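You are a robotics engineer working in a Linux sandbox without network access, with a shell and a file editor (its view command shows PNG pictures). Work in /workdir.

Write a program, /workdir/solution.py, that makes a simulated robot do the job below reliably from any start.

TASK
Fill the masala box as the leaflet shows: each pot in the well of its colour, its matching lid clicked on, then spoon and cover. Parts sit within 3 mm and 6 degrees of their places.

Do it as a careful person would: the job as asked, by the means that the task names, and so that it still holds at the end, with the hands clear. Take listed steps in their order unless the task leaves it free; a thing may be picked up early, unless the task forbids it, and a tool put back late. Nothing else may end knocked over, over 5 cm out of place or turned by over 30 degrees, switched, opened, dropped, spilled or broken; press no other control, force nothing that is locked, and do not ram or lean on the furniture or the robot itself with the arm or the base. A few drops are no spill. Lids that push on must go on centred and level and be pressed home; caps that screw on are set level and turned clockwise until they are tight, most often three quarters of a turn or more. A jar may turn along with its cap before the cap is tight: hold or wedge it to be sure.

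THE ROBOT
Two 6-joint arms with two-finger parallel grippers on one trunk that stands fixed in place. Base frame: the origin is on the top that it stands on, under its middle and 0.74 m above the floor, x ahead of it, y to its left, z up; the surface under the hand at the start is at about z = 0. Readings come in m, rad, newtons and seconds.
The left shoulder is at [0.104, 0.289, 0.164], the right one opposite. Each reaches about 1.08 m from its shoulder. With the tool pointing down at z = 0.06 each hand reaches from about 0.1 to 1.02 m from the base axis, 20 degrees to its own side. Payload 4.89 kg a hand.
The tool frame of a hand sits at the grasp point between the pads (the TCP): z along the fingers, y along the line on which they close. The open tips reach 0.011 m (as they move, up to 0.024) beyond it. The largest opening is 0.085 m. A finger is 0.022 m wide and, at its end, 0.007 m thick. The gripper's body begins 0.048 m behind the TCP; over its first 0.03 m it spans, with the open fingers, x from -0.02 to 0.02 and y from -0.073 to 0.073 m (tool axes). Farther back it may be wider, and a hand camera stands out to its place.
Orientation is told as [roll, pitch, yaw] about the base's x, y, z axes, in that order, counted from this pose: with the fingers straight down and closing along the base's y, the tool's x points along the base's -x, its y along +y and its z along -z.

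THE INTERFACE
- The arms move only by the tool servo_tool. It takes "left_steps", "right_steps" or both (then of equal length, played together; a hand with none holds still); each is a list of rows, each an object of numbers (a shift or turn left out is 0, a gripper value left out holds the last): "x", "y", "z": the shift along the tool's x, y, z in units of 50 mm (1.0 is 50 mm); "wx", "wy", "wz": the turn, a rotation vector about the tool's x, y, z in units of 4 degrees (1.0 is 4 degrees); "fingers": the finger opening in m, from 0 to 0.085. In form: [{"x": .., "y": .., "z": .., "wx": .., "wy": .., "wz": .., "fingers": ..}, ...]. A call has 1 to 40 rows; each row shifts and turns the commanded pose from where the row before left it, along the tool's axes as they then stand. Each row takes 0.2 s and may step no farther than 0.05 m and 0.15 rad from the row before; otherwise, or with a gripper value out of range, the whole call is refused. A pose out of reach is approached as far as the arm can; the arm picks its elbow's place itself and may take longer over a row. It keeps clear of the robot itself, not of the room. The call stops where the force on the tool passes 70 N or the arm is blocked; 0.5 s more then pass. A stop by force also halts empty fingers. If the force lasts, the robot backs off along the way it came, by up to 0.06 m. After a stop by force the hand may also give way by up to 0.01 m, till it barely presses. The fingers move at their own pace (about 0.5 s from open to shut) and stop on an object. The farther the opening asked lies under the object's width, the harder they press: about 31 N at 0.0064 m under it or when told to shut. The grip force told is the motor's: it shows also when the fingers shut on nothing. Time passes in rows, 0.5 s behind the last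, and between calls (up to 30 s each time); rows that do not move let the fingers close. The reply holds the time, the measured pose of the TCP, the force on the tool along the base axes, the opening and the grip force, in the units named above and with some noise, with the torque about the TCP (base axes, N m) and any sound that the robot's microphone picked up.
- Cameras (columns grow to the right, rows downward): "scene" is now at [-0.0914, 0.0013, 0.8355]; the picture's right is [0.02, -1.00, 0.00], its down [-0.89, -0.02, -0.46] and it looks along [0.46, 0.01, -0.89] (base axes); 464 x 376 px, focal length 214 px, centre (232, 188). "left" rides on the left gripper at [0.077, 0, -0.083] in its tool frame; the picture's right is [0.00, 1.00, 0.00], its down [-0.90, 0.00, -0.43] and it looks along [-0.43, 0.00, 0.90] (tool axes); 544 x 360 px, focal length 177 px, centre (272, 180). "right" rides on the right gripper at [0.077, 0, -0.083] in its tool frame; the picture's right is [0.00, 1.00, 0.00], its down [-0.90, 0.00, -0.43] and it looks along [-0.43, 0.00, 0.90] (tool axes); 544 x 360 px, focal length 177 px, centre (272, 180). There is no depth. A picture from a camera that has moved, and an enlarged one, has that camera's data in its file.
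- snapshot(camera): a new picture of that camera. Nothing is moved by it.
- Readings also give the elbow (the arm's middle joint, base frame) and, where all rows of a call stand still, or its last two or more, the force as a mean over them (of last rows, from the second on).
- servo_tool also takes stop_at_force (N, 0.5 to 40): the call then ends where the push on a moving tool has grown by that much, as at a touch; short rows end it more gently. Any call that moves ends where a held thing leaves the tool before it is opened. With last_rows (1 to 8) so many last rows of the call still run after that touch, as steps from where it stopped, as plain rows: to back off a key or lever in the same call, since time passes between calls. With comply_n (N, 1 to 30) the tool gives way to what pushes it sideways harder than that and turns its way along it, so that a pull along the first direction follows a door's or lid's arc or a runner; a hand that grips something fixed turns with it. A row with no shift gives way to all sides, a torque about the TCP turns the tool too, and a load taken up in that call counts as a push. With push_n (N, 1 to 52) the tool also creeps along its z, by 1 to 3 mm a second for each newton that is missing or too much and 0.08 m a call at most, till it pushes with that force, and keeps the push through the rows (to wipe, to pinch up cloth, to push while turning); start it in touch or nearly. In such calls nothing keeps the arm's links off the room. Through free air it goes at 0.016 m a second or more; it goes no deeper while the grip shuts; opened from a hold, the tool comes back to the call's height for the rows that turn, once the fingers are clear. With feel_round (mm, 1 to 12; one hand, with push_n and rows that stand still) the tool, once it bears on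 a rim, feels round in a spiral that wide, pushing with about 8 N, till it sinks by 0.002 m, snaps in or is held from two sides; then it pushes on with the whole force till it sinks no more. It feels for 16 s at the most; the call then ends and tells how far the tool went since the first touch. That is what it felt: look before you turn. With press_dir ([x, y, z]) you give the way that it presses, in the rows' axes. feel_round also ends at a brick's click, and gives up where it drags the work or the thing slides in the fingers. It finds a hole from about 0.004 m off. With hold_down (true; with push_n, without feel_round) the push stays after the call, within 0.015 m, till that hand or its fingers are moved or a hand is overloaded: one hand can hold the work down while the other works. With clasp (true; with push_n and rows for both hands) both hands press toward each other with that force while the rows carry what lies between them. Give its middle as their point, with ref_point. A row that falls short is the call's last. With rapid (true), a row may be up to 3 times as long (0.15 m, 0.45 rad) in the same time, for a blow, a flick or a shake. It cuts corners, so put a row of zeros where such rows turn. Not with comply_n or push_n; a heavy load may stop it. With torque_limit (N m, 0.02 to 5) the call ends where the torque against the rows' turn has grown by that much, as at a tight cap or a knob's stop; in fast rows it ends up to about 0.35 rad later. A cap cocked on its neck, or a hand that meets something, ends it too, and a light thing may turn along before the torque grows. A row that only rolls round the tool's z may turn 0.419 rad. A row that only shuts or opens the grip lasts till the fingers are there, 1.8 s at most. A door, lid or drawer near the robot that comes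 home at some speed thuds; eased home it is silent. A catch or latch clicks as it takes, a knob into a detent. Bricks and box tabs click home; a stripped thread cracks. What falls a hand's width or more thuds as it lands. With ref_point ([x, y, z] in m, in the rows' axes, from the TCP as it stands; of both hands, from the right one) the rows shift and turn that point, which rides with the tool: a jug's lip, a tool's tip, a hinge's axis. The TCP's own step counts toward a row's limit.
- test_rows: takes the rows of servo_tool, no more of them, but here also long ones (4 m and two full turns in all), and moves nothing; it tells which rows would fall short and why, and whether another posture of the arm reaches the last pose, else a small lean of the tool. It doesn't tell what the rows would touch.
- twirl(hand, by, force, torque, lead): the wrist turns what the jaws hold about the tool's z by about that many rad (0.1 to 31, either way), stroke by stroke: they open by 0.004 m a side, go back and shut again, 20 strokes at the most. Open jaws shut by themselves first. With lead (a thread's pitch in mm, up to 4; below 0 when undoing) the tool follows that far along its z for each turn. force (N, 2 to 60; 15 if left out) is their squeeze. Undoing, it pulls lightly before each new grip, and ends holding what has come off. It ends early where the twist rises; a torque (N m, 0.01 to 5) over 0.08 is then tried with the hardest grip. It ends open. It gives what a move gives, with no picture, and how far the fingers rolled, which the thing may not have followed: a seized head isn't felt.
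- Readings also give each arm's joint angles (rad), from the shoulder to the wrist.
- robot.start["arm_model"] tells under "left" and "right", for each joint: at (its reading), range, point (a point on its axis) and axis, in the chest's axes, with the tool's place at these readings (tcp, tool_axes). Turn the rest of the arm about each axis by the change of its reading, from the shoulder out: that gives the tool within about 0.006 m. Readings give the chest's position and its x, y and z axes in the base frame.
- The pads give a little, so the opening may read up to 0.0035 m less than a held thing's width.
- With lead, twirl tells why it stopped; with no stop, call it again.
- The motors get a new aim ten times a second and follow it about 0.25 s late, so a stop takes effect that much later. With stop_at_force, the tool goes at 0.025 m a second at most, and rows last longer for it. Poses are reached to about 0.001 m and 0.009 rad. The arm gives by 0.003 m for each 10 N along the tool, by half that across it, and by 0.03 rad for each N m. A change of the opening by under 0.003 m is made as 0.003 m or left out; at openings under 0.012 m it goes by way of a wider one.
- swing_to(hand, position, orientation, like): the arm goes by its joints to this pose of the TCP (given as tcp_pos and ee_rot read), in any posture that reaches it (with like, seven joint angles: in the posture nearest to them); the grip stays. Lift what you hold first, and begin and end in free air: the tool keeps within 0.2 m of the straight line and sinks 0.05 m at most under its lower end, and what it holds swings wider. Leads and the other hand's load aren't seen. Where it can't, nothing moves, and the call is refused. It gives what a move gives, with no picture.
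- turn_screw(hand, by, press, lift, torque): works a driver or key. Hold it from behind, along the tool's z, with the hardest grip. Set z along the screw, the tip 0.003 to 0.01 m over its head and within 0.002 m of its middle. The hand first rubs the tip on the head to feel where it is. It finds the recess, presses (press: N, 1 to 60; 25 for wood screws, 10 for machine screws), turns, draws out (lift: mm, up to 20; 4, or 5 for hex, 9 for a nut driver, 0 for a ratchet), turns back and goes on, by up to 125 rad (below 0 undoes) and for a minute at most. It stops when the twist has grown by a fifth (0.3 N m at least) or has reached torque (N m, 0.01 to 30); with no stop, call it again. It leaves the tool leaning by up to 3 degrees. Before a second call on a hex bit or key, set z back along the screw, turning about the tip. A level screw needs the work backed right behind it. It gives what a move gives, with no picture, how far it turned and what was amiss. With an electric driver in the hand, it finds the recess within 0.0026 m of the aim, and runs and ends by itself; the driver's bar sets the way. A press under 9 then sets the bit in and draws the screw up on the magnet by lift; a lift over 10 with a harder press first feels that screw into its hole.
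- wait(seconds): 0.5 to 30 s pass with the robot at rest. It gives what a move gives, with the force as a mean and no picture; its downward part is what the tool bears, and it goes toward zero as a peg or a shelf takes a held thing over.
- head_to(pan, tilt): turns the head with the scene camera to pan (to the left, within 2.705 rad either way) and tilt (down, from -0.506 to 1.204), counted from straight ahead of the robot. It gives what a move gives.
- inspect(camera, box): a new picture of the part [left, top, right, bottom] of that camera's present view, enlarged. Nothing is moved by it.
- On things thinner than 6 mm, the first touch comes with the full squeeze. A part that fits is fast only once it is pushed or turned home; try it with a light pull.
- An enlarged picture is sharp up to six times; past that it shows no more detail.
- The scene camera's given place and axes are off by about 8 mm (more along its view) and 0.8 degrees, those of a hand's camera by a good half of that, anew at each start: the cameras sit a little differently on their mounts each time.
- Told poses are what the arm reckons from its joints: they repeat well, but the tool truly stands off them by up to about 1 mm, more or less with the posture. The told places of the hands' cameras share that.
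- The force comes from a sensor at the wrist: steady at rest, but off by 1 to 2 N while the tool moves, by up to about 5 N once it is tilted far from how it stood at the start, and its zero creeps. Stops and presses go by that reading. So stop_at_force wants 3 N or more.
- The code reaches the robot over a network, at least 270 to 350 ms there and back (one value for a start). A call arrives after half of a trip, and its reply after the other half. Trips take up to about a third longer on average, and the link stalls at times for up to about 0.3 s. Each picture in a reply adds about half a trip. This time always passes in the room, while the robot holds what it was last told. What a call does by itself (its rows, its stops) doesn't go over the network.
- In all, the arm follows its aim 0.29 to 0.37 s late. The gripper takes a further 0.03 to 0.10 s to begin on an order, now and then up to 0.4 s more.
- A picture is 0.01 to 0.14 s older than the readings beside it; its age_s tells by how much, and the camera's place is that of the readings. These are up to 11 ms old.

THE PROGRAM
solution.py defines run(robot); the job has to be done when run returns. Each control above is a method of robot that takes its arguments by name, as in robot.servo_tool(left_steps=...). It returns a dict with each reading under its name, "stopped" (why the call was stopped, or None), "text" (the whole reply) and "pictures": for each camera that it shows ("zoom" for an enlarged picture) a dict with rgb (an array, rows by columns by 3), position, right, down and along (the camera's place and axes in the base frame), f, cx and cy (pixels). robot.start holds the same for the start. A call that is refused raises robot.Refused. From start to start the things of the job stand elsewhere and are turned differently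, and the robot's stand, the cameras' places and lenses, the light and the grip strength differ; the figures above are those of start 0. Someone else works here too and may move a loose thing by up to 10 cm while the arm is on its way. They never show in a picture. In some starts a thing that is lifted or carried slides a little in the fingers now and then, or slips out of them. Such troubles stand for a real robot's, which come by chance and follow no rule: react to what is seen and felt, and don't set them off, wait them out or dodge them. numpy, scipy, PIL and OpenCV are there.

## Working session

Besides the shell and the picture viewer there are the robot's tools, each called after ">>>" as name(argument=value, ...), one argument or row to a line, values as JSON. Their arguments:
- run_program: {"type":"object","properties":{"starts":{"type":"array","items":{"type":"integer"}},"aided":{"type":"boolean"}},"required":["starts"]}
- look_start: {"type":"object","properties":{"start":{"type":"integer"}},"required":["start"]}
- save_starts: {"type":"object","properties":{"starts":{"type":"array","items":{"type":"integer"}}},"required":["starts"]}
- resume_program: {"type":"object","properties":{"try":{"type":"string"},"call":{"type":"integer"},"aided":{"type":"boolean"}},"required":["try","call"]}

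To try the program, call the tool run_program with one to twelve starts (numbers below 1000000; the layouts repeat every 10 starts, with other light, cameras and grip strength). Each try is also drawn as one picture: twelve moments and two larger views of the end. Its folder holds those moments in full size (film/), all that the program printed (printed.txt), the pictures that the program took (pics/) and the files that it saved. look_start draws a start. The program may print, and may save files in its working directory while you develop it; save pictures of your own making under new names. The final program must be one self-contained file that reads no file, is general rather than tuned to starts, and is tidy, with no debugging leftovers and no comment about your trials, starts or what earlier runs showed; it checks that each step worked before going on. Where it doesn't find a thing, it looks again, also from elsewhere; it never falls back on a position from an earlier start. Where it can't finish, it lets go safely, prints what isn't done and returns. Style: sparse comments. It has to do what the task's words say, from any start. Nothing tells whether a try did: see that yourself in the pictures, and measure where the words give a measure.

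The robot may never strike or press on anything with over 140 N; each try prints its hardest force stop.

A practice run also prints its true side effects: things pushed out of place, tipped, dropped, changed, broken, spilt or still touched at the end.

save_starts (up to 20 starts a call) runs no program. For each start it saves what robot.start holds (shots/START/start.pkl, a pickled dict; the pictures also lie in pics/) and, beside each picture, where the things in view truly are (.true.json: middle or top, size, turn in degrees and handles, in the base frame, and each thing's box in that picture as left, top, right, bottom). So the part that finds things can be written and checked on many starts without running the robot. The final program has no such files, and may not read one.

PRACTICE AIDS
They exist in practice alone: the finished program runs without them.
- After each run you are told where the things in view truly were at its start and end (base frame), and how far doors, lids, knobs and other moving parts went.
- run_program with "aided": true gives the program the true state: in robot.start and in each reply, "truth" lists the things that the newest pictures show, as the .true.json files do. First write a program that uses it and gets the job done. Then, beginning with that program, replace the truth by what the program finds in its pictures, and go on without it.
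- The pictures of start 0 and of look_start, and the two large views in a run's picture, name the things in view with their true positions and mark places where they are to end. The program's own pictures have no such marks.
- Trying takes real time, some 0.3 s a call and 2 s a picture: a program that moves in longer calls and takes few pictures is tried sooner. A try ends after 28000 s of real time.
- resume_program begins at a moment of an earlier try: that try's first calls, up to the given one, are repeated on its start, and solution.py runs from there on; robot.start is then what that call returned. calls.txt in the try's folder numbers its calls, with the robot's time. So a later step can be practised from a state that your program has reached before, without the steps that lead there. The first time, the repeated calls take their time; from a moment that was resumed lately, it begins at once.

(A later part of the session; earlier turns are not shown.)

```bash
cd /workdir; cat src/d_job.py
```

```text
# The job

class Part:
    def __init__(self, kind, colour=""):
        self.kind, self.colour = kind, colour
        self.seat = frame((*WELLS.get(colour, SLOT if kind is SPOON else (0, 0)), kind.seat))
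        self.opening = kind.width + (0.011 if colour else 0.016)
        self.fingers = hand_blocks((self.opening, kind.width))
        self.pose = None  # where it was last seen
        self.held = None  # its pose in the hand
        self.seated = None  # its pose in the box
        self.lost = True  # it has to be looked for
        self.fallen = False  # it may lie in any way
        self.clicked = False
        self.setbacks, self.tried = 0, []

    def __str__(self):
        return f"{self.colour} {self.kind.name}".strip()

    @property
    def done(self):
        return self.seated is not None and (self.clicked or self.kind is not LID)

    def sunk_outline(self, eye):
        curve = self.kind.outline(eye)
        return curve[curve[:, 2] + self.kind.seat >= BLOCK_TOP]

    def spans(self, across):
        return across, across, 0, 0, 0, 0 if self.colour else across / self.kind.radius

    def looks_right(self, views, found, least=SURE):
        if found.support < least or not self.colour:
            return found.support >= least
        gaps = colour_gaps(views, self.kind, found.pose)
        return gaps[self.colour] < min(0.4, *gaps.values()) + 0.1

    def surroundings(self, pose, margin):
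        return apply(pose, drum(self.kind.radius + margin, self.kind.height))

    def turned(self):
        """Its pose, turned about its axis in each way that the fingers can close on it."""
        count = {POT: 36, LID: 36, SPOON: 2, COVER: 4}[self.kind]
        return [self.pose @ frame(yaw=turn) for turn in np.arange(count) * 2 * np.pi / count]

    def grasps(self):
        """Hands that take the part as it lies, and whether they leave its top free for the other hand.

        A leaning hand takes it near the pads' lower corner.
        """
        kind = self.kind
        top, foot = kind.hold * UP, (-0.028 * (kind is SPOON), 0, kind.height - kind.hold)
        for pose, lean in itertools.product(self.turned(), (0, 0.17, 0.33, 0.46, 0.58, -0.17, -0.33)):
            level, side = pitch(np.linalg.inv(pose)), np.clip(0.02 * lean, -0.007, 0.007)
            rise = (0.011 - abs(side)) * abs(np.sin(lean)) - kind.depth
            for point in (top, foot) if abs(wrap(level + lean)) > SIDEWAYS else (top,):
                tips = pose @ frame(point, lean=level) @ frame(rise * UP, lean=lean)
                if tilt(tips) < STEEP:
                    yield tips @ frame((-side, 0, tip_reach(kind.width))), point is foot

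    def top_grasps(self):
        lift = self.kind.hold - self.kind.depth + tip_reach(self.kind.width)
        return [pose @ frame(lift * UP) for pose in self.turned()]

    def in_hand(self, hand):
        """Its pose in a hand that closes on it; a round part is turned to lie along the hand's axes."""
        held = relative(hand, self.pose)
        held = held @ frame(yaw=np.arctan2(-held[1, 0], held[1, 1]) if self.colour else 0)
        return shifted(held, (0, -held[1, 3], 0))

    def settings(self, pose, held):
        """The hands that set the part down there, in each heading that fits."""
        turns = np.arange(self.kind.turns) * 2 * np.pi / self.kind.turns
        return [pose @ frame(yaw=turn) @ np.linalg.inv(held) for turn in turns]

    def hover(self, hand):
        """From where both the held part and its seat are seen."""
        ahead = 0 if self.kind is COVER else 0.055
        return shifted(hand, frame(yaw=heading(hand))[:3, :3] @ (ahead, 0, CARRY - self.kind.seat))


def approach(hand):
    """From where the part is looked at, down to where it is taken."""
    up = hand[2, :3] * (1, 0, 1)
    above = hand @ frame(0.022 * up / np.linalg.norm(up))
    return [above @ frame(0.05 * UP), above, hand]


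class Job:
    def __init__(self, robot):
        self.robot = robot
        self.left, self.right = Arm(robot, "left"), Arm(robot, "right")
        self.arm, self.idle = self.left, self.right
        self.pots, self.lids = ({colour: Part(kind, colour) for colour in WELLS} for kind in (POT, LID))
        self.spoon, self.cover = Part(SPOON), Part(COVER)
        self.small = [*self.pots.values(), *self.lids.values(), self.spoon]
        self.parts = [*self.small, self.cover]
        self.box = self.tray = self.cover_place = None

    def do(self):
        self.persist(self.glance)
        for arm in (self.right, self.left):
            self.work_with(arm)
            self.persist(self.adjust)
        self.fill()
        while not self.cover.done:
            self.attend(self.cover)
        self.park(self.arm)

    @staticmethod
    def persist(step):
        for attempt in range(3):
            with contextlib.suppress(Setback):
                return step(attempt)
        return step(3)

    def work_with(self, arm):
        if arm is not self.arm:
            self.park(self.arm)
            self.arm, self.idle = arm, self.arm

    def park(self, arm):
        """Lift an idle hand away. The right shoulder is turned back, since the left hand reaches across."""
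        turn, z = (0.35, 0.63) if arm is self.right else (0, 0.45)
        goal = frame((*arm.foot, z), turn) @ frame((0.4, -arm.sign * arm.SIDE_STEP, 0))
        self.persist(lambda attempt: arm.travel(goal, 0.36 if abs(arm.pose[1, 3]) > 0.5 else 0.2 + 0.04 * attempt))

    @staticmethod
    def stand_aside(arm, **options):
        arm.travel(frame((0.42, 0.9 * arm.foot[1], 0.48)), 0.3, **options)

    # Finding things

    def box_outline(self, eye):
        return box_outline(eye, [part for part in self.small if part.colour and part.seated is not None])

    def glance(self, attempt):
        """Find the box and the cover roughly with the head's camera."""
        picture = self.robot.start["pictures"]["scene"]
        if attempt:
            for arm in (self.left, self.right):
                self.stand_aside(arm)
            self.robot.head_to(pan=0.1 * attempt * (-1) ** attempt, tilt=1.1)
            picture = self.robot.snapshot(camera="scene")["pictures"]["scene"]
        views = [View(picture, Camera())]
        box = likeliest(fit(views, box_outline, pose, (0.006, 0.006, 0, 0, 0, 0.06), 0.003)
                        for pose in find_pattern(views, BOX_PATTERN, (0.3, 0), 0.45, count=2))
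        if box.support < SURE:
            raise Setback("the box was not found")
        balance(views, box.pose)
        cover = likeliest(fit(views, cover_outline, pose, (0.009, 0.009, 0, 0, 0, 0.08), 0.003)
                          for pose in find_pattern(views, COVER_PATTERN, (0.3, -0.3), 0.4, count=4)
                          if apart(pose, box.pose) > 2 * BLOCK_HALF)
        if cover.support < 0.3:
            raise Setback("the cover was not found")
        self.box = box.pose
        self.cover.pose = self.cover_place = cover.pose

    def behind(self, view):
        """The view with what the hand holds masked."""
        for part in self.parts:
            if part.held is not None:
                view = view.without(self.arm.pose @ part.held, pieces(part.kind))
        return view

    def seek(self, outline, pattern, last, rise=0.0, lean=0.0):
        """Find the box or the cover near where it was, allowing for this much height and tilt."""
        spans, step = (0.009, 0.009, rise, lean, lean, 0.03), 0.005 if lean else 0.003
        for yaw, ahead in ((0, 0.04), (0.8, 0.08), (-0.8, 0.08), (0, -0.02)):
            hand = frame((*last[:2, 3], 0.24), yaw, 0.15) @ frame((ahead, 0, 0))
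            if self.arm.suits(hand):
                self.arm.travel(hand, 0.2)
                views = [self.behind(self.arm.look())]
                guesses = [fit(views, outline, levelled(last, 0), (0.12, 0.12, 0, 0, 0, 0.16), 0.004).pose,
                           *find_pattern(views, pattern, last[:2, 3], 0.3)]
                best = likeliest(fit(views, outline, pose, spans, step) for pose in guesses)
                if best.support > SURE:
                    return best.pose if lean else levelled(best.pose, 0)
        raise Setback(f"the {pattern.name} was not found")

    def set_box(self, pose):
        self.box = pose
        for part in self.parts:
            if part.seated is not None:
                part.pose = pose @ part.seated

    def follow_box(self, views):
        """Confirm the box's pose in these views."""
        box = track(views, self.box_outline, self.box, [0, 1, 5], ((0.005, 0.005, 0, 0, 0, 0.03), 0.0012))
        if box.support < SURE:
            self.set_box(self.seek(self.box_outline, BOX_PATTERN, self.box))
            raise Setback("the box is not where it was")
        self.set_box(box.pose)

    def view_box(self, stands, radius):
        """Views of the box from these stands: heading, side step and height."""
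        arm, views = self.arm, []
        for yaw, side, z in stands:
            hand = frame((*self.box[:2, 3], z), arm.sign * yaw) @ frame((0.02, side, 0))
            if arm.suits(hand):
                arm.travel(hand, fingers=0.085)
                views.append(arm.look(apply(self.box, drum(radius, BLOCK_TOP))))
        return views

    def adjust(self, attempt):
        """Calibrate a hand's camera on the box. Till then, the camera may be well off along its view."""
        self.box = self.seek(box_outline, BOX_PATTERN, self.box, 0.021)
        stands = [(1.0, 0.04, 0.17), (1.0, -0.04, 0.13), (0, 0, 0.15), (-1.1, -0.04, 0.17), (-1.1, 0.04, 0.13)]
        views = self.view_box(np.add(stands, (-0.15 * attempt, 0, 0.01 * attempt)), 0.15)
        if len(views) >= 3:
            spans = 0.018, 0.018, 0.021, 0, 0, 0.03
            box = calibrate(views, [fit([view], box_outline, self.box, spans, 0.003, (3, 4)).pose for view in views])
            if min(rate([view], box_outline, box).support for view in views) > 0.6:
                self.box = box
                balance(views, box)
                return
        self.arm.camera.mount = np.eye(4)
        raise Setback(f"the {self.arm.side} camera's views of the box do not agree")

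    def in_seat(self, views, part):
        return fit(views, part.sunk_outline, self.box @ part.seat, part.spans(0.002))

    def sits(self, views, part, least=SURE):
        """Whether these views show the part in its seat (a lid: more clearly than the bare pot). Notes its pose."""
        found = self.in_seat(views, part)
        if part.kind is LID:
            least = max(least - 0.12, self.in_seat(views, self.pots[part.colour]).support)
        if not part.looks_right(views, found, least) or apart(self.box @ part.seat, found.pose) > 0.003:
            return False
        part.pose, part.seated = found.pose, relative(self.box, found.pose)
        part.lost = part.fallen = False
        return True

    def audit(self):
        """See that the parts put in the box are still in their seats, unless a fallen one may hide them."""
        views = self.view_box([(0.4, 0, 0.18), (-0.9, 0, 0.18)], 0.19)
        self.follow_box(views)
        for part in reversed(self.small):
            hidden = part.kind is POT and self.lids[part.colour].seated is not None
            hidden |= any(other.fallen for other in self.small)
            if part.seated is not None and not hidden and not self.sits(views, part):
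                part.seated, part.lost, part.clicked = None, True, False
                part.setbacks += 1
        return views

    def survey(self, attempt):
        """Look over the box and the table for all the small parts that stand upright."""
        self.work_with(self.left)
        arm, box_views = self.left, self.audit()
        views = list(box_views)
        swing = 0.3 * np.sin(2.2 * attempt)
        for bearing, radius, lean in ((-1.3, 0.24, 0.35), (-0.6, 0.24, 0.35), (0.25, 0.24, 0.35),
                                      (0.05, 0.42, 0.1), (-0.5, 0.42, 0.1)):
            hand = frame((*arm.foot, 0.19), bearing + swing * radius / 0.3) @ frame((radius, 0, 0), lean=lean)
            if (self.tray is None or clearance(hand, hand_blocks([0.085]), self.leaflet()) > 0.01) and arm.can_go(hand):
                arm.travel(hand)
                views.append(arm.look(apply(hand @ arm.eye, [(-0.3, -0.27, 0.27), (0.3, 0.1, 0.27)])))
        self.take_stock(views)
        for part in self.small:
            if part.lost and (part.kind is not LID or self.pots[part.colour].seated is not None):
                self.sits(box_views, part, 0.55)

    def lies_free(self, pose):
        """Whether a place is on the table or tray, outside the box and not behind the leaflet's foot."""
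        behind = pose[0, 3] > self.far_edge() and abs(pose[1, 3] - self.box[1, 3]) < 0.3
        return not behind and not square(*relative(self.box, pose)[:2, 3], BOX_HALF) and -0.003 < pose[2, 3] < 0.008

    def take_stock(self, views):
        area = (0.28, 0.2), 0.45
        tray = likeliest(fit(views, tray_outline, pose, (0.006, 0.006, 0, 0, 0, 0.05), 0.002)
                         for pose in find_pattern(views, TRAY_PATTERN, *area, count=2))
        self.tray = tray.pose if tray.support > SURE else self.tray
        loose = [part for part in self.small if part.seated is None]
        fits = [(fit(views, kind.outline, pose, (0.002, 0.002), 0.0015, (2,)), kind)
                for kind in (POT, LID) if any(part.kind is kind for part in loose)
                for pose in find_rounds(views, kind, *area, 0.002, 20) if self.lies_free(pose)]
        kept = []
        for found, kind in sorted(fits, key=lambda item: -item[0].support):
            alone = all(apart(found.pose, other.pose) > 0.04 for other, _, _ in kept)
            if found.support > 0.35 and self.lies_free(found.pose) and alone:
                kept.append((found, kind, colour_gaps(views, kind, found.pose)))
        merit = np.zeros((len(loose), len(kept)))
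        for (row, part), (column, (found, kind, gaps)) in itertools.product(enumerate(loose), enumerate(kept)):
            stayed = part.pose is not None and apart(part.pose, found.pose) < 0.01
            merit[row, column] = max(0, found.support - gaps[part.colour] + 0.25 * stayed) * (kind is part.kind)
        seen = {loose[row]: kept[column][0].pose for row, column in zip(*linear_sum_assignment(-merit))
                if merit[row, column] > 0.15}
        if self.spoon in loose:
            fits = [fit(views, spoon_outline, pose @ frame(yaw=turn), (0.006, 0.003, 0, 0, 0, 0.08), 0.0015, (2,))
                    for pose in find_pattern(views, SPOON_PATTERN, *area, 0.002, 4) for turn in (0, np.pi)]
            if fits := [found for found in fits if found.support > SURE and self.lies_free(found.pose)]:
                seen[self.spoon] = likeliest(fits).pose
        for part in loose:
            part.pose, part.lost = seen.get(part, part.pose), part not in seen

    def look_round(self, centre, radius):
        """Slanting views of a place from four sides."""
        arm, views = self.arm, []
< truncated lines 300-358 >
...elf.box[1, 3], 0), 0.3, 0.015).reshape(-1, 2).T
        return np.c_[self.far_edge() + 0.015 + 0.2 * z, y, z][z >= 0]

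    def obstacles(self, part):
        """Points on everything but this part."""
        box = [slab(BLOCK_HALF, BLOCK_TOP, 0.006), rectangle(BOX_HALF, PLINTH_TOP, 0.005)[:, :3],
               rectangle(SLOT_HALF, RAIL_TOP, 0.004, SLOT)[:, :3]]
        clouds = [apply(self.box, np.vstack(box)), self.leaflet()]
        if self.tray is not None:
            clouds += [apply(self.tray, rectangle(np.subtract(TRAY_HALF, inset), TRAY_RIM, 0.003)[:, :3])
                       for inset in (0, 0.004)]
        return np.vstack(clouds + [apply(other.pose, skin(other.kind)) for other in self.parts
                                   if other is not part and other.pose is not None])

    def free_spots(self, part):
        spots = ground((0.33, self.box[1, 3] + 0.1), 0.33, 0.03).reshape(-1, 2)
        spots = spots[(spots[:, 0] > 0.22) & (spots[:, 0] < self.far_edge() - 0.06)]
        room = KDTree(self.obstacles(part)[:, :2]).query(spots)[0].clip(max=part.kind.radius + 0.04)
        return spots[np.argsort(0.05 * np.linalg.norm(spots - self.arm.pose[:2, 3], axis=1) - room)[:8]]

    @staticmethod
    def choose(arm, part, ways, points, costs=None):
        """Of these ways for the hand, the handiest with room round it that the arm can follow."""
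        options = []
        for way, cost in zip(ways, costs or itertools.repeat(0)):
            rooms = [clearance(pose, part.fingers, points) for pose in way if arm.suits(pose)]
            if len(rooms) == len(way) and rooms[0] > 0.003:
                hand, posture = way[-1], arm.posture(way[-1])
                repeats = sum(apart(hand, old) < 0.02 and tilt(relative(hand, old)) < 0.3
                              and abs(heading(relative(hand, old))) < 0.3 for old in part.tried)
                options.append((cost + 400 * max(0, 0.005 - min(rooms)) + 1.2 * tilt(hand) + 0.7 * repeats
                                + 20 * max(0, 0.285 - np.linalg.norm(posture[:2])) + 0.15 * abs(heading(hand))
                                + 0.05 * abs(posture[3] - arm.posture(arm.pose)[3]), way))
        for _, way in sorted(options, key=lambda option: option[0])[:30]:
            if arm.can_go(*way):
                part.tried.append(way[-1])
                return way[-1]
        raise NoWay(f"the hand cannot get there with the {part}")

    # Handling

    def fill(self):
        """Bring in the small parts in their order, till a last look shows them all in their seats."""
        while waiting := [part for part in self.small if not part.done]:
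            self.attend(max(waiting, key=lambda part: part.held is not None or part.fallen))
            if all(part.done for part in self.small):
                self.persist(lambda attempt: self.audit())

    def attend(self, part):
        """Take a part from where it stands as far as it will go."""
        try:
            if part.lost:
                self.locate(part)
            if part.seated is None:
                if part.held is None:
                    self.pick(part)
                if tilt(part.held) > SIDEWAYS:
                    self.hand_over(part)
                self.place(part)
                self.examine(part)
            if not part.done:
                self.click(part)
        except Setback as setback:
            part.setbacks += 1
            self.withdraw(part)
            if part.setbacks >= PATIENCE:
                raise
            if part.held is not None and (isinstance(setback, NoWay) or part.setbacks % 3 == 0):
                with contextlib.suppress(Setback):
                    self.put_back(part)

    def withdraw(self, part):
        arm = self.arm
        if part.held is not None and not arm.holds(part.kind):
            here = arm.pose @ part.held
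            part.pose = shifted(here, np.clip((part.pose - here)[:3, 3], -0.05, 0.05))
            part.held, part.lost, part.fallen = None, True, True
        elif part.held is None and 0.004 < arm.gap < part.opening - 0.003:
            arm.grip(part.opening)
        if arm.pose[2, 3] < 0.12:
            arm.move(*approach(arm.aim)[1::-1], step=0.02)

    def spot(self, part, span):
        """Look closely at a part that lies as and where it was last seen."""
        def outline(eye):
            return (part.kind.outline(eye @ lying[:3, :3]).reshape(-1, 3) @ lying[:3, :3].T).reshape(-1, 6)

        lying = relative(levelled(part.pose), part.pose)
        views = [self.arm.look(part.surroundings(part.pose, span + 0.008))]
        found = fit(views, outline, levelled(part.pose), part.spans(span), max(0.001, span / 6), (2,))
        if not (found.support > 0.35 if part.fallen else part.looks_right(views, found)):
            part.lost = True
            raise Setback(f"the {part} is not where it was")
        part.pose = found.pose @ lying

    def pick(self, part):
        far = part is self.cover or np.linalg.norm(part.pose[:2, 3] - self.left.foot) > 0.75
        self.work_with(arm := self.right if far else self.left)
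        ways, costs = [], []
        for hand, top_free in part.grasps():
            held = relative(hand, part.pose)
            direct = tilt(held) < STEEP and any(map(arm.suits, part.settings(self.box @ part.seat, held)))
            ways.append(approach(hand))
            costs.append(0 if direct else 0.8 if top_free else 2)
        grasp = relative(part.pose, self.choose(arm, part, ways, self.obstacles(part), costs))
        arm.travel(approach(part.pose @ grasp)[0], fingers=part.opening)
        self.spot(part, 0.006)
        _, above, hand = approach(part.pose @ grasp)
        arm.reach(above, stop_at_force=5)
        arm.move(hand, step=0.003, stop_at_force=4)
        if arm.pose[2, 3] > hand[2, 3] + 0.002:
            raise Setback(f"the fingers met something beside the {part}")
        self.spot(part, 0.003)
        self.close_on(arm, part)
        away, above, _ = approach(arm.aim)
        arm.reach(above, arm.beyond_shoulder(away, part.kind.radius), step=0.02)

    @staticmethod
    def close_on(arm, part):
        held = part.in_hand(arm.pose)
        arm.grip(0)
        if not arm.holds(part.kind):
            part.lost = part.held is None
            raise Setback(f"the fingers missed the {part}")
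        part.held, part.tried = held, []
        part.fallen = part.clicked = False

    def weigh_up(self, part, view):
        """See how the part lies in the fingers; it may have slid."""
        free = [0, 1, 2] if part.colour else [0, 1, 2, 5]
        if part is self.cover:
            searches = [((0.006, 0.006, 0.006, 0.02, 0.2, 0.04), 0.003)]
        else:
            searches = [((0.009, 0, 0.009, 0, swing), 0.0015) for swing in (0, 0.3)]
        found = track([view], part.kind.outline, self.arm.pose @ part.held, free, *searches)
        if not self.arm.holds(part.kind) or found.support < 0.3:
            raise Setback(f"the {part} was not seen in the fingers")
        part.held = relative(self.arm.pose, found.pose)

    def hand_over(self, part):
        """Pass a part that is held by its side or foot to the other hand, which takes it by its top."""
        giver, taker = self.arm, self.idle
        side = np.sign(pitch(part.held))
        offer = frame((0.355 - 0.025 * side, giver.sign * (0.025 - 0.085 * side), 0.35),
                      -side * giver.sign * np.pi / 4, side * np.pi / 2 - pitch(part.held))
        try:
            self.stand_aside(taker, fingers=part.opening)
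            giver.travel(offer, 0.2)
            self.weigh_up(part, giver.look(part.surroundings(giver.pose @ part.held, 0.015)))
            part.pose = giver.pose @ part.held
            points = apply(giver.pose, hand_skin(part.fingers))
            ways = [[hand @ frame(0.06 * UP), hand] for hand in part.top_grasps()
                    if clearance(hand, part.fingers, points) > 0.002]
            grasp = relative(part.pose, self.choose(taker, part, ways, points))
            taker.travel(part.pose @ grasp @ frame(0.06 * UP))
            for span in (0.006, 0.003):
                views = [taker.look(part.surroundings(part.pose, 0.015))]
                found = track(views, part.kind.outline, part.pose, [0, 1, 2], ((span, span, span), 0.001))
                if found.support < 0.3:
                    raise Setback(f"the {part} was not seen in the other hand")
                part.pose = found.pose
                taker.reach(part.pose @ grasp, step=0.01, stop_at_force=6)
            self.close_on(taker, part)
            giver.grip(part.opening)
            self.arm, self.idle = taker, giver
            taker.reach(taker.aim @ frame(0.07 * UP), step=0.015)
        except Setback:
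            if self.idle is taker and apart(taker.pose, giver.pose) < 0.06:
                taker.grip(part.opening)
                taker.move(taker.aim @ frame(0.07 * UP), step=0.015)
            for arm in (taker, giver):
                self.stand_aside(arm)
            raise
        finally:
            self.park(self.idle)

    def place(self, part):
        arm = self.arm
        hands = [hand for hand in part.settings(self.box @ part.seat, part.held) if tilt(hand) < STEEP + 0.1]
        hand = self.choose(arm, part, [[part.hover(hand), hand] for hand in hands], self.obstacles(part))
        home, hover = relative(self.box, hand @ part.held), part.hover(hand)
        arm.travel(hover, hover[2, 3])
        view = arm.look(np.vstack([part.surroundings(arm.pose @ part.held, 0.01),
                                   apply(self.box @ home, drum(0.07, 0.02))]))
        self.weigh_up(part, view)
        views = [self.behind(view)]
        self.follow_box(views)
        seat = self.box @ home
        if part.kind is LID:
            pot = self.pots[part.colour]
            if not self.sits(views, pot):
                raise Setback(f"the {pot} was not seen in its well")
            seat[:2, 3] = pot.pose[:2, 3]
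        above = raised(seat @ np.linalg.inv(part.held), CARRY - part.kind.seat)
        arm.reach(above, step=0.03)
        arm.trim(above, part.held)
        self.lower(part, seat)
        self.let_go(part)

    def lower(self, part, seat):
        """Set the held part into its seat; where it stands on the rim, feel round for the way in."""
        arm, kind = self.arm, part.kind
        step, force = (0.002, 5) if kind is LID else (0.003, 7)
        arm.heard = ""
        arm.move(raised(arm.aim, kind.seat - CARRY - 0.002), step=step, stop_at_force=force)
        for width in (2, 4, None):
            if not arm.holds(kind):
                raise Setback(f"the {part} slipped out")
            if (arm.pose @ part.held)[2, 3] < kind.seat + kind.astray:
                return
            view = arm.look(part.surroundings(arm.pose @ part.held, 0.07))
            self.weigh_up(part, view)
            pose = arm.pose @ part.held
            if pose[2, 3] < kind.seat + kind.astray:
                return
            in_place = rate([self.behind(view)], self.box_outline, self.box).support > 0.3
            if not width or not in_place or pose[2, 3] > kind.rim + 0.003 or apart(pose, seat) > 0.003:
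                raise Setback(f"the {part} did not go in")
            arm.play([{}] * 3, push_n=8, feel_round=width, press_dir=(-arm.pose[2, :3] * TOOL_AXES).tolist())

    def let_go(self, part):
        """Open the fingers and rise. The part counts as fallen till it is seen."""
        part.pose, part.held, part.lost, part.fallen = self.arm.pose @ part.held, None, True, True
        self.arm.grip(part.opening)
        self.arm.reach(*approach(self.arm.aim)[1::-1], step=0.03)

    def put_back(self, part):
        """Set the held part down in a free place, upright if it will go so, to take it anew."""
        arm, hands = self.arm, part.settings(self.cover_place, part.held)
        if part is not self.cover:
            lean = np.clip(-pitch(part.held), -0.58, 0.58) * (tilt(part.held) < SIDEWAYS)
            low = apply(frame(lean=lean) @ part.held, skin(part.kind))[:, 2].min()
            hands = [frame((*spot, 0.003 - low), arm.plane(spot - arm.foot) + turn, lean)
                     for spot in self.free_spots(part) for turn in (-1.9, -1.2, 1.2, 1.9)]
        hand = self.choose(arm, part, [[raised(hand, CARRY), hand] for hand in hands], self.obstacles(part))
        arm.travel(raised(hand, CARRY), hand[2, 3] + CARRY)
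        arm.move(raised(hand, -0.006), step=0.003, stop_at_force=5)
        if arm.pose[2, 3] > hand[2, 3] + 0.008:
            arm.move(raised(hand, CARRY))
            raise Setback(f"the place for the {part} is not free")
        self.let_go(part)
        part.fallen = tilt(part.pose) > 0.1

    def examine(self, part):
        """See from above whether the part sits in its seat."""
        part.seated, part.lost, part.fallen = None, True, True
        views = [self.arm.look(part.surroundings(part.pose, 0 if part is self.cover else 0.06))]
        self.follow_box([views[0].without(part.pose, pieces(part.kind))])
        if not self.sits(views, part):
            raise Setback(f"the {part} does not sit in its place")

    def click(self, lid):
        """Press a lid home with the shut finger tips."""
        def press(yaw):
            return frame((*lid.pose[:2, 3], LID.seat + LID.height + tip_reach(0)), yaw)

        arm = self.arm
        if arm.gap < LID.width or tilt(arm.pose) > 0.05 or apart(arm.pose, lid.pose) > 0.01:
            ways = [approach(press(yaw)) for yaw in np.arange(-3, 3.1, 0.5)]
            arm.travel(approach(self.choose(arm, lid, ways, self.obstacles(lid)))[0], fingers=lid.opening)
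            self.examine(lid)
        hand = press(heading(arm.pose))
        arm.reach(raised(hand, 0.02), fingers=0)
        arm.move(raised(hand, -0.006), step=0.002, stop_at_force=3)
        if abs(arm.pose[2, 3] - hand[2, 3]) < 0.003:
            arm.play([{"z": 0.04}] * (6 + min(len(lid.tried), 4) - 1) + [{}] * 3)
        arm.move(raised(arm.pose, 0.05))
        if "snap" not in arm.heard:
            raise Setback(f"the {lid} did not click")
        lid.clicked, arm.heard = True, ""

    def give_up(self):
        """Set down what is held and lift the hands clear."""
        arm = self.arm
        for part in self.parts:
            if part.held is not None:
                with contextlib.suppress(Setback):
                    self.put_back(part)
            if part.held is not None:
                arm.move(raised(arm.pose, -arm.pose[2, 3]), step=0.003, stop_at_force=5)
                arm.grip(part.opening)
        arm.move(raised(arm.pose, max(0, 0.2 - arm.pose[2, 3])))


def run(robot):
    job = Job(robot)
    try:
        job.do()
    except (Setback, robot.Refused) as reason:
        job.give_up()
        undone = ", ".join(str(part) for part in job.parts if not part.done)
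        print(f"Stopped: {reason}. Not done: {undone or 'nothing'}.")
    else:
        print("The box is filled and covered.")
```

```bash
cd /workdir; sed -n 296,362p src/d_job.py
```

```text
    def look_round(self, centre, radius):
        """Slanting views of a place from four sides."""
        arm, views = self.arm, []
        for turn in np.array([2.3, 0.8, -0.8, -2.3]) * np.copysign(1, arm.posture(arm.pose)[3]):
            yaw = arm.plane(centre - arm.foot) + turn
            eye = np.clip(centre - 0.14 * frame(yaw=yaw)[:2, 0], (0.12, -0.45), (self.far_edge(), 0.55))
            hand = arm.beyond_shoulder(frame((*eye, 0.22), yaw) @ frame((0.077, 0, 0)), 0.14)
            if arm.can_go(hand):
                arm.travel(hand, 0.22, fingers=0.085)
                views.append(arm.look(drum(radius, 0.08, centre)))
        return views

    def search(self, part, centre, half):
        """The poses in which a part is seen round a place, likeliest first. The parts that are known are masked."""
        views = seen = self.look_round(centre, half + 0.05)
        for other in self.small:
            if other is not part and not other.lost:
                outline = other.kind.outline if other.seated is None else other.sunk_outline
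                found = settle(seen, outline, other.pose, [0, 1], 0.002)
                if found.support > 0.55:
                    views = [view.without(found.pose, pieces(other.kind)) for view in views]
        fits = sightings(views, part.kind, scan(views, part.kind, part.colour, centre, half), 5 if half else 20)
        return [found.pose for found in fits if found.evidence > 30 and part.looks_right(views, found)]

    def hunt(self, part, last):
        """Find a part that may lie in any way: where a survey saw it, where it was lost, then round that place."""
        guesses = [] if part.lost else [part.pose]
        centres = [last[:2, 3], *ring(0.22, 0, 6, last[:2, 3])[:, :2]]
        while guesses or centres:
            if not guesses:
                centre = np.minimum(centres.pop(0), (self.far_edge(), 0.55))
                for pose in self.search(part, centre, 0.144):
                    guesses += [pose] * (len(guesses) < 2 and all(apart(pose, other) > 0.03 for other in guesses))
            elif poses := self.search(part, apply(guesses.pop(0), [part.kind.height / 2 * UP])[0, :2], 0):
                part.pose = poses[0] if tilt(poses[0]) > 0.06 else levelled(poses[0])
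                part.lost, part.fallen = False, True
                return
        part.pose, part.lost = last, True
        raise Setback(f"the {part} was not found")

    def locate(self, part):
        if part is not self.cover:
            last = shifted(self.box, (0, 0.3, 0)) if part.pose is None else part.pose
            self.survey(part.setbacks)
            if part.lost or part.fallen:
                self.hunt(part, last)
            return
        self.work_with(self.right)
        if not part.fallen or not self.sits(self.view_box([(0, 0, 0.2)], 0.17), part):
            part.pose = self.seek(cover_outline, COVER_PATTERN, part.pose, 0.04 * part.fallen, 0.22 * part.fallen)
            part.lost, self.cover_place = False, self.cover_place if part.fallen else part.pose

    # Planning

    def far_edge(self):
        if self.tray is None:
            return self.box[0, 3] + 0.18
        return max(apply(self.tray, tray_outline(None)[:, :3])[:, 0].max(), self.box[0, 3] + BOX_HALF)

    def leaflet(self):
        """Points on the leaflet, which leans back behind the work."""
        y, z = ground((self.box[1, 3], 0), 0.3, 0.015).reshape(-1, 2).T
        return np.c_[self.far_edge() + 0.015 + 0.2 * z, y, z][z >= 0]

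    def obstacles(self, part):
        """Points on everything but this part."""
```

```bash
cd /workdir; cat dev/wrap.py dev/drop.py dev/d_lids.py dev/d_pots.py dev/mk.sh dev/sum.sh dev/ed.py
```

```text
# ---- dev only ----
import pickle as _pickle, traceback as _tb, builtins as _bi, time as _time
_log = open("dev.txt", "w"); _views = []; _state = dict(n=0, t=0.0, truth={}); _fits = []; _dumps = []
def log(*a):
    _bi.print(f"[{_state['n']} {_state['t']:.0f}s]", *a, file=_log, flush=True)
def mm(v): return "(" + ",".join("%.1f" % (x * 1e3) for x in np.ravel(v)) + ")"
def ps(p): return "None" if p is None else mm(p[:3, 3]) + "y%.1f t%.1f" % (np.degrees(heading(p)), np.degrees(tilt(p)))
class Spy:
    def __init__(s, robot):
        s._r = robot; s.start = robot.start; s.Refused = robot.Refused; s._see(robot.start)
        if "left" not in robot.start.get("pictures", {}) or "scene" not in robot.start["pictures"]:
            s.start = {**robot.start, **robot.wait(seconds=0.5)}
            s.start["pictures"] = {c: robot.snapshot(camera=c)["pictures"][c] for c in ("scene", "left", "right")}; _state["n"] += 4
    def _see(s, r):
        _state["t"] = r.get("time_s", _state["t"])
        for t in r.get("truth", []) or []: _state["truth"][t["name"]] = t
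    def __getattr__(s, name):
        def call(**k):
            r = getattr(s._r, name)(**k); _state["n"] += 1; s._see(r)
            if name == "servo_tool":
                side = "left" if "left_steps" in k else "right"
                opts = " ".join(f"{a}={np.round(b, 2)}" for a, b in k.items() if not a.endswith("_steps"))
                extra = {a[:40]: str(b)[:90] for a, b in r.items() if a not in s.start and a != "truth" and "joints allow" not in a and "mean force" not in a and not a.startswith("stopped in")}
                log("   mv", side[0], len(k[side + "_steps"]), opts, mm(r[side + "_tcp_pos"]), "%.2f %.2f %.2f" % tuple(r[side + "_ee_rot"]), "F", r[side + "_wrist_force"], "gap", r[side + "_finger_gap"], r[side + "_grasp_force"], ("STOP " + r["stopped"].split(": ", 1)[-1][:90].replace("the force on the tool changed by as much as was asked; the commanded pose now lies on the ", "touch")) if r["stopped"] else "", extra or "")
            elif name == "test_rows" and "fall short" in r["text"]:
                log("   test", r["text"][:160].replace("\n", " "))
            return r
        return call
_look = Arm.look
def _spy_look(self, *a, **k):
    view = _look(self, *a, **k)
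    view.n = _state["n"]
    _views.append(dict(n=view.n, side=self.side, jpg=cv2.imencode(".png", view.rgb)[1], told=view.told.copy(), f=view.focus, c=view.centre + 0.5, hand=self.pose.copy(), gap=self.gap, mount=self.camera.mount.copy(), wood=self.camera.wood.copy(), truth=dict(_state["truth"])))
    return view
Arm.look = _spy_look
_fit = fit
def fit(views, outline, pose, *a, **k):
    out = _fit(views, outline, pose, *a, **k)
    n = [getattr(v, "n", -1) for v in views]; seen = traces(views, outline, out[0])
    _fits.append(dict(n=n[0] if len(n) == 1 else tuple(n), kind=outline.__name__, guess=pose.copy(), pose=out[0].copy(), q=out[1], args=a, kw=k, points=seen[0].points if seen else np.zeros((0, 3)), free=np.packbits(views[0].free > 0.5)))
    log("    fit" if len(n) > 1 else "  fit", n[0] if len(n) == 1 else len(n), outline.__name__[:-8], ps(out[0]), "q%.2f" % out[1], "n%d" % sum(len(t.points) for t in seen), "moved", mm((out[0] - pose)[:3, 3]))
    return out
_track = track
def track(views, outline, pose, *a, **k):
    out = _track(views, outline, pose, *a, **k)
    log("  track", getattr(views[0], "n", -1), outline.__name__[:-8], ps(out[0]), "q%.2f" % out[1], "moved", mm((out[0] - pose)[:3, 3]))
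    return out
def _setback(self, *a):
    Exception.__init__(self, *a); log("SETBACK", *a)
Setback.__init__ = _setback
_jobs = []
def _hook(name, after=None):
    old = getattr(Job, name)
    def new(self, *a, **k):
        if not _jobs: _jobs.append(self)
        if after is None: log("==", name, *[x for x in a if isinstance(x, (Part, int))])
        t = _time.process_time(); out = old(self, *a, **k)
        if after: after(self, out, _time.process_time() - t, *a)
        return out
    setattr(Job, name, new)
for _n in ("attend", "click", "adjust", "survey", "audit", "put_back", "hunt", "hand_over"): _hook(_n)
def _name(part):
    N = dict(zip(WELLS, ("turmeric", "chilli", "fenugreek", "cumin", "mustard", "salt", "rock salt")))
    return {"pot": N.get(part.colour, "") + " pot", "lid": part.colour + " spice lid", "spoon": "wooden spice spoon", "cover": "masala box cover"}[part.kind.name]
def _truth(part):
    t = _state["truth"].get(_name(part))
    return "" if t is None else "true %s f%.0f y%.0f t%.0f" % (mm(t["centre"]), 1e3 * t["foot_top_z"][0], t["yaw"], t["tilt"])
def _mid(part, pose): return mm(apply(pose, [part.kind.height / 2 * UP])) + "t%.0f" % np.degrees(tilt(pose))
_hook("adjust", lambda j, o, t, n: log(" calib %.0fs" % t, j.arm.side, mm(offset(np.eye(4), j.arm.camera.mount)), ps(j.box), np.round(j.arm.camera.wood, 2)))
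_hook("take_stock", lambda j, o, t, v: log(" stock %.0fs" % t, "tray", ps(j.tray), "lost:", "; ".join(str(p) for p in j.small if p.lost)))
_hook("search", lambda j, o, t, part, centre, half: log(" SEARCH %.0fs" % t, part, mm(centre), half, "views", _last[0], len(o), *[_mid(part, p) for p in o[:2]], _truth(part)))
_last = [0]
_hook("look_round", lambda j, o, t, *a: _last.__setitem__(0, [v.n for v in o]))
_ch = Job.choose
def _choose(arm, part, ways, points, *a):
    t = _time.process_time(); o = _ch(arm, part, ways, points, *a)
    log(" chose %.0fs" % (_time.process_time() - t), arm.side, ps(o), "room", mm(clearance(o, part.fingers, points)), "r", mm(np.linalg.norm(arm.wrist(o))), "rel %.0f" % np.degrees(pitch(relative(o, part.pose))))
    return o
Job.choose = staticmethod(_choose)
_wu = Job.weigh_up
def _weigh(self, part, view):
    old = part.held; _wu(self, part, view); d = offset(old, part.held)
    log(" SLID" if np.linalg.norm(d[:3]) > 0.002 or np.linalg.norm(d[3:]) > 0.05 else " held", part, mm(d), _truth(part))
Job.weigh_up = _weigh
_lw = Job.lower
def _lower(self, part, seat):
    arm = self.arm
    log(" over", part, mm(offset(seat, arm.pose @ part.held)[:2])); _lw(self, part, seat); log(" down", part, mm(offset(seat, arm.pose @ part.held)))
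Job.lower = _lower
_hook("examine", lambda j, o, t, part: log(" SEATED", part, mm((part.seated - part.seat)[:3, 3]), "y%.1f" % np.degrees(heading(part.seated)), _truth(part)))
_LIMIT = 2600
_att = Job.attend
def _attend(self, part):
    if _state["t"] > _LIMIT or part.setbacks > 5: raise Setback("dev limit")
    return _att(self, part)
Job.attend = _attend
_run = run
def run(robot):
    try:
        _run(Spy(robot))
    except Exception:
        log(_tb.format_exc()); _bi.print("CRASH", _tb.format_exc()[-500:])
    finally:
        _pickle.dump(dict(views=_views, fits=_fits, dumps=_dumps), open("views.pkl", "wb"))


# ---- dev only: let go on purpose in mid-carry, to practise the recovery ----
_rng = None
_place = Job.place
def _drop_place(self, part):
    global _rng, _victims
    arm = self.arm
    if _rng is None:
        _rng = np.random.default_rng(int(abs(self.robot.start["left_tcp_pos"][0]) * 1e4) + _SALT); _victims = _pick_victims(self, _rng)
    if part not in _victims:
        return _place(self, part)
    _victims.remove(part)
    hands = [hand for hand in part.settings(self.box @ part.seat, part.held)]
    hand = self.choose(arm, part, [[part.hover(hand), hand] for hand in hands], self.obstacles(part))
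    hover = part.hover(hand); way = [arm.aim, *arm.route(hover, hover[2, 3])[:-1]]
    k = int(_rng.integers(2, len(way)))
    rows = [arm.row(a, b) | ({"fingers": part.kind.width + 0.008} if i >= k - 1 else {}) for i, (a, b) in enumerate(itertools.pairwise(way[:k + 2]))]
    arm.play(rows); arm.grip(0.08)
    log("DROPPED", part, "at", mm(arm.pose[:3, 3]))
    raise Setback("dropped on purpose")
Job.place = _drop_place

_SALT = 1
def _pick_victims(self, rng): return [self.small[7 + k] for k in rng.choice(4, 3, replace=False)] + [self.small[int(rng.integers(3, 7))]]
_att2 = Job.attend
def _attend2(self, part):
    if part is self.small[11]: raise Setback("dev stop")
    return _att2(self, part)
Job.attend = _attend2

_SALT = 1
def _pick_victims(self, rng): return self.small[:3]
_att2 = Job.attend
def _attend2(self, part):
    if part is self.small[3]: raise Setback("dev stop")
    return _att2(self, part)
Job.attend = _attend2
#!/bin/bash
# mk.sh [extra files...] : build solution.py
cd /workdir; cat src/a_head.py src/b_vision.py src/c_arm.py "$@" > solution.py; python3 -m py_compile solution.py && wc -l solution.py
#!/bin/bash
# sum.sh RUN start... : the main events
r=$1; shift
for s in "$@"; do echo "--- $s"; grep -E "DROPPED|SEARCH|SETBACK|hand_over|put_back|SLID|Trace|Error${MORE:+|$MORE}" /workdir/runs/${r}_start$s/dev.txt | grep -v "on purpose" | sed -E 's/([0-9])\.[0-9]([,)])/\1\2/g; s/ views \[([0-9]+)[^]]*\]/ v\1/; s/ +/ /g' | cut -c1-${W:-170}; done
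H,V,A,J=('/workdir/src/'+f for f in ('a_head.py','b_vision.py','c_arm.py','d_job.py'))
def sub(f,a,b):
    s=open(f).read(); assert s.count(a)==1,(f,a,s.count(a)); open(f,'w').write(s.replace(a,b))
```

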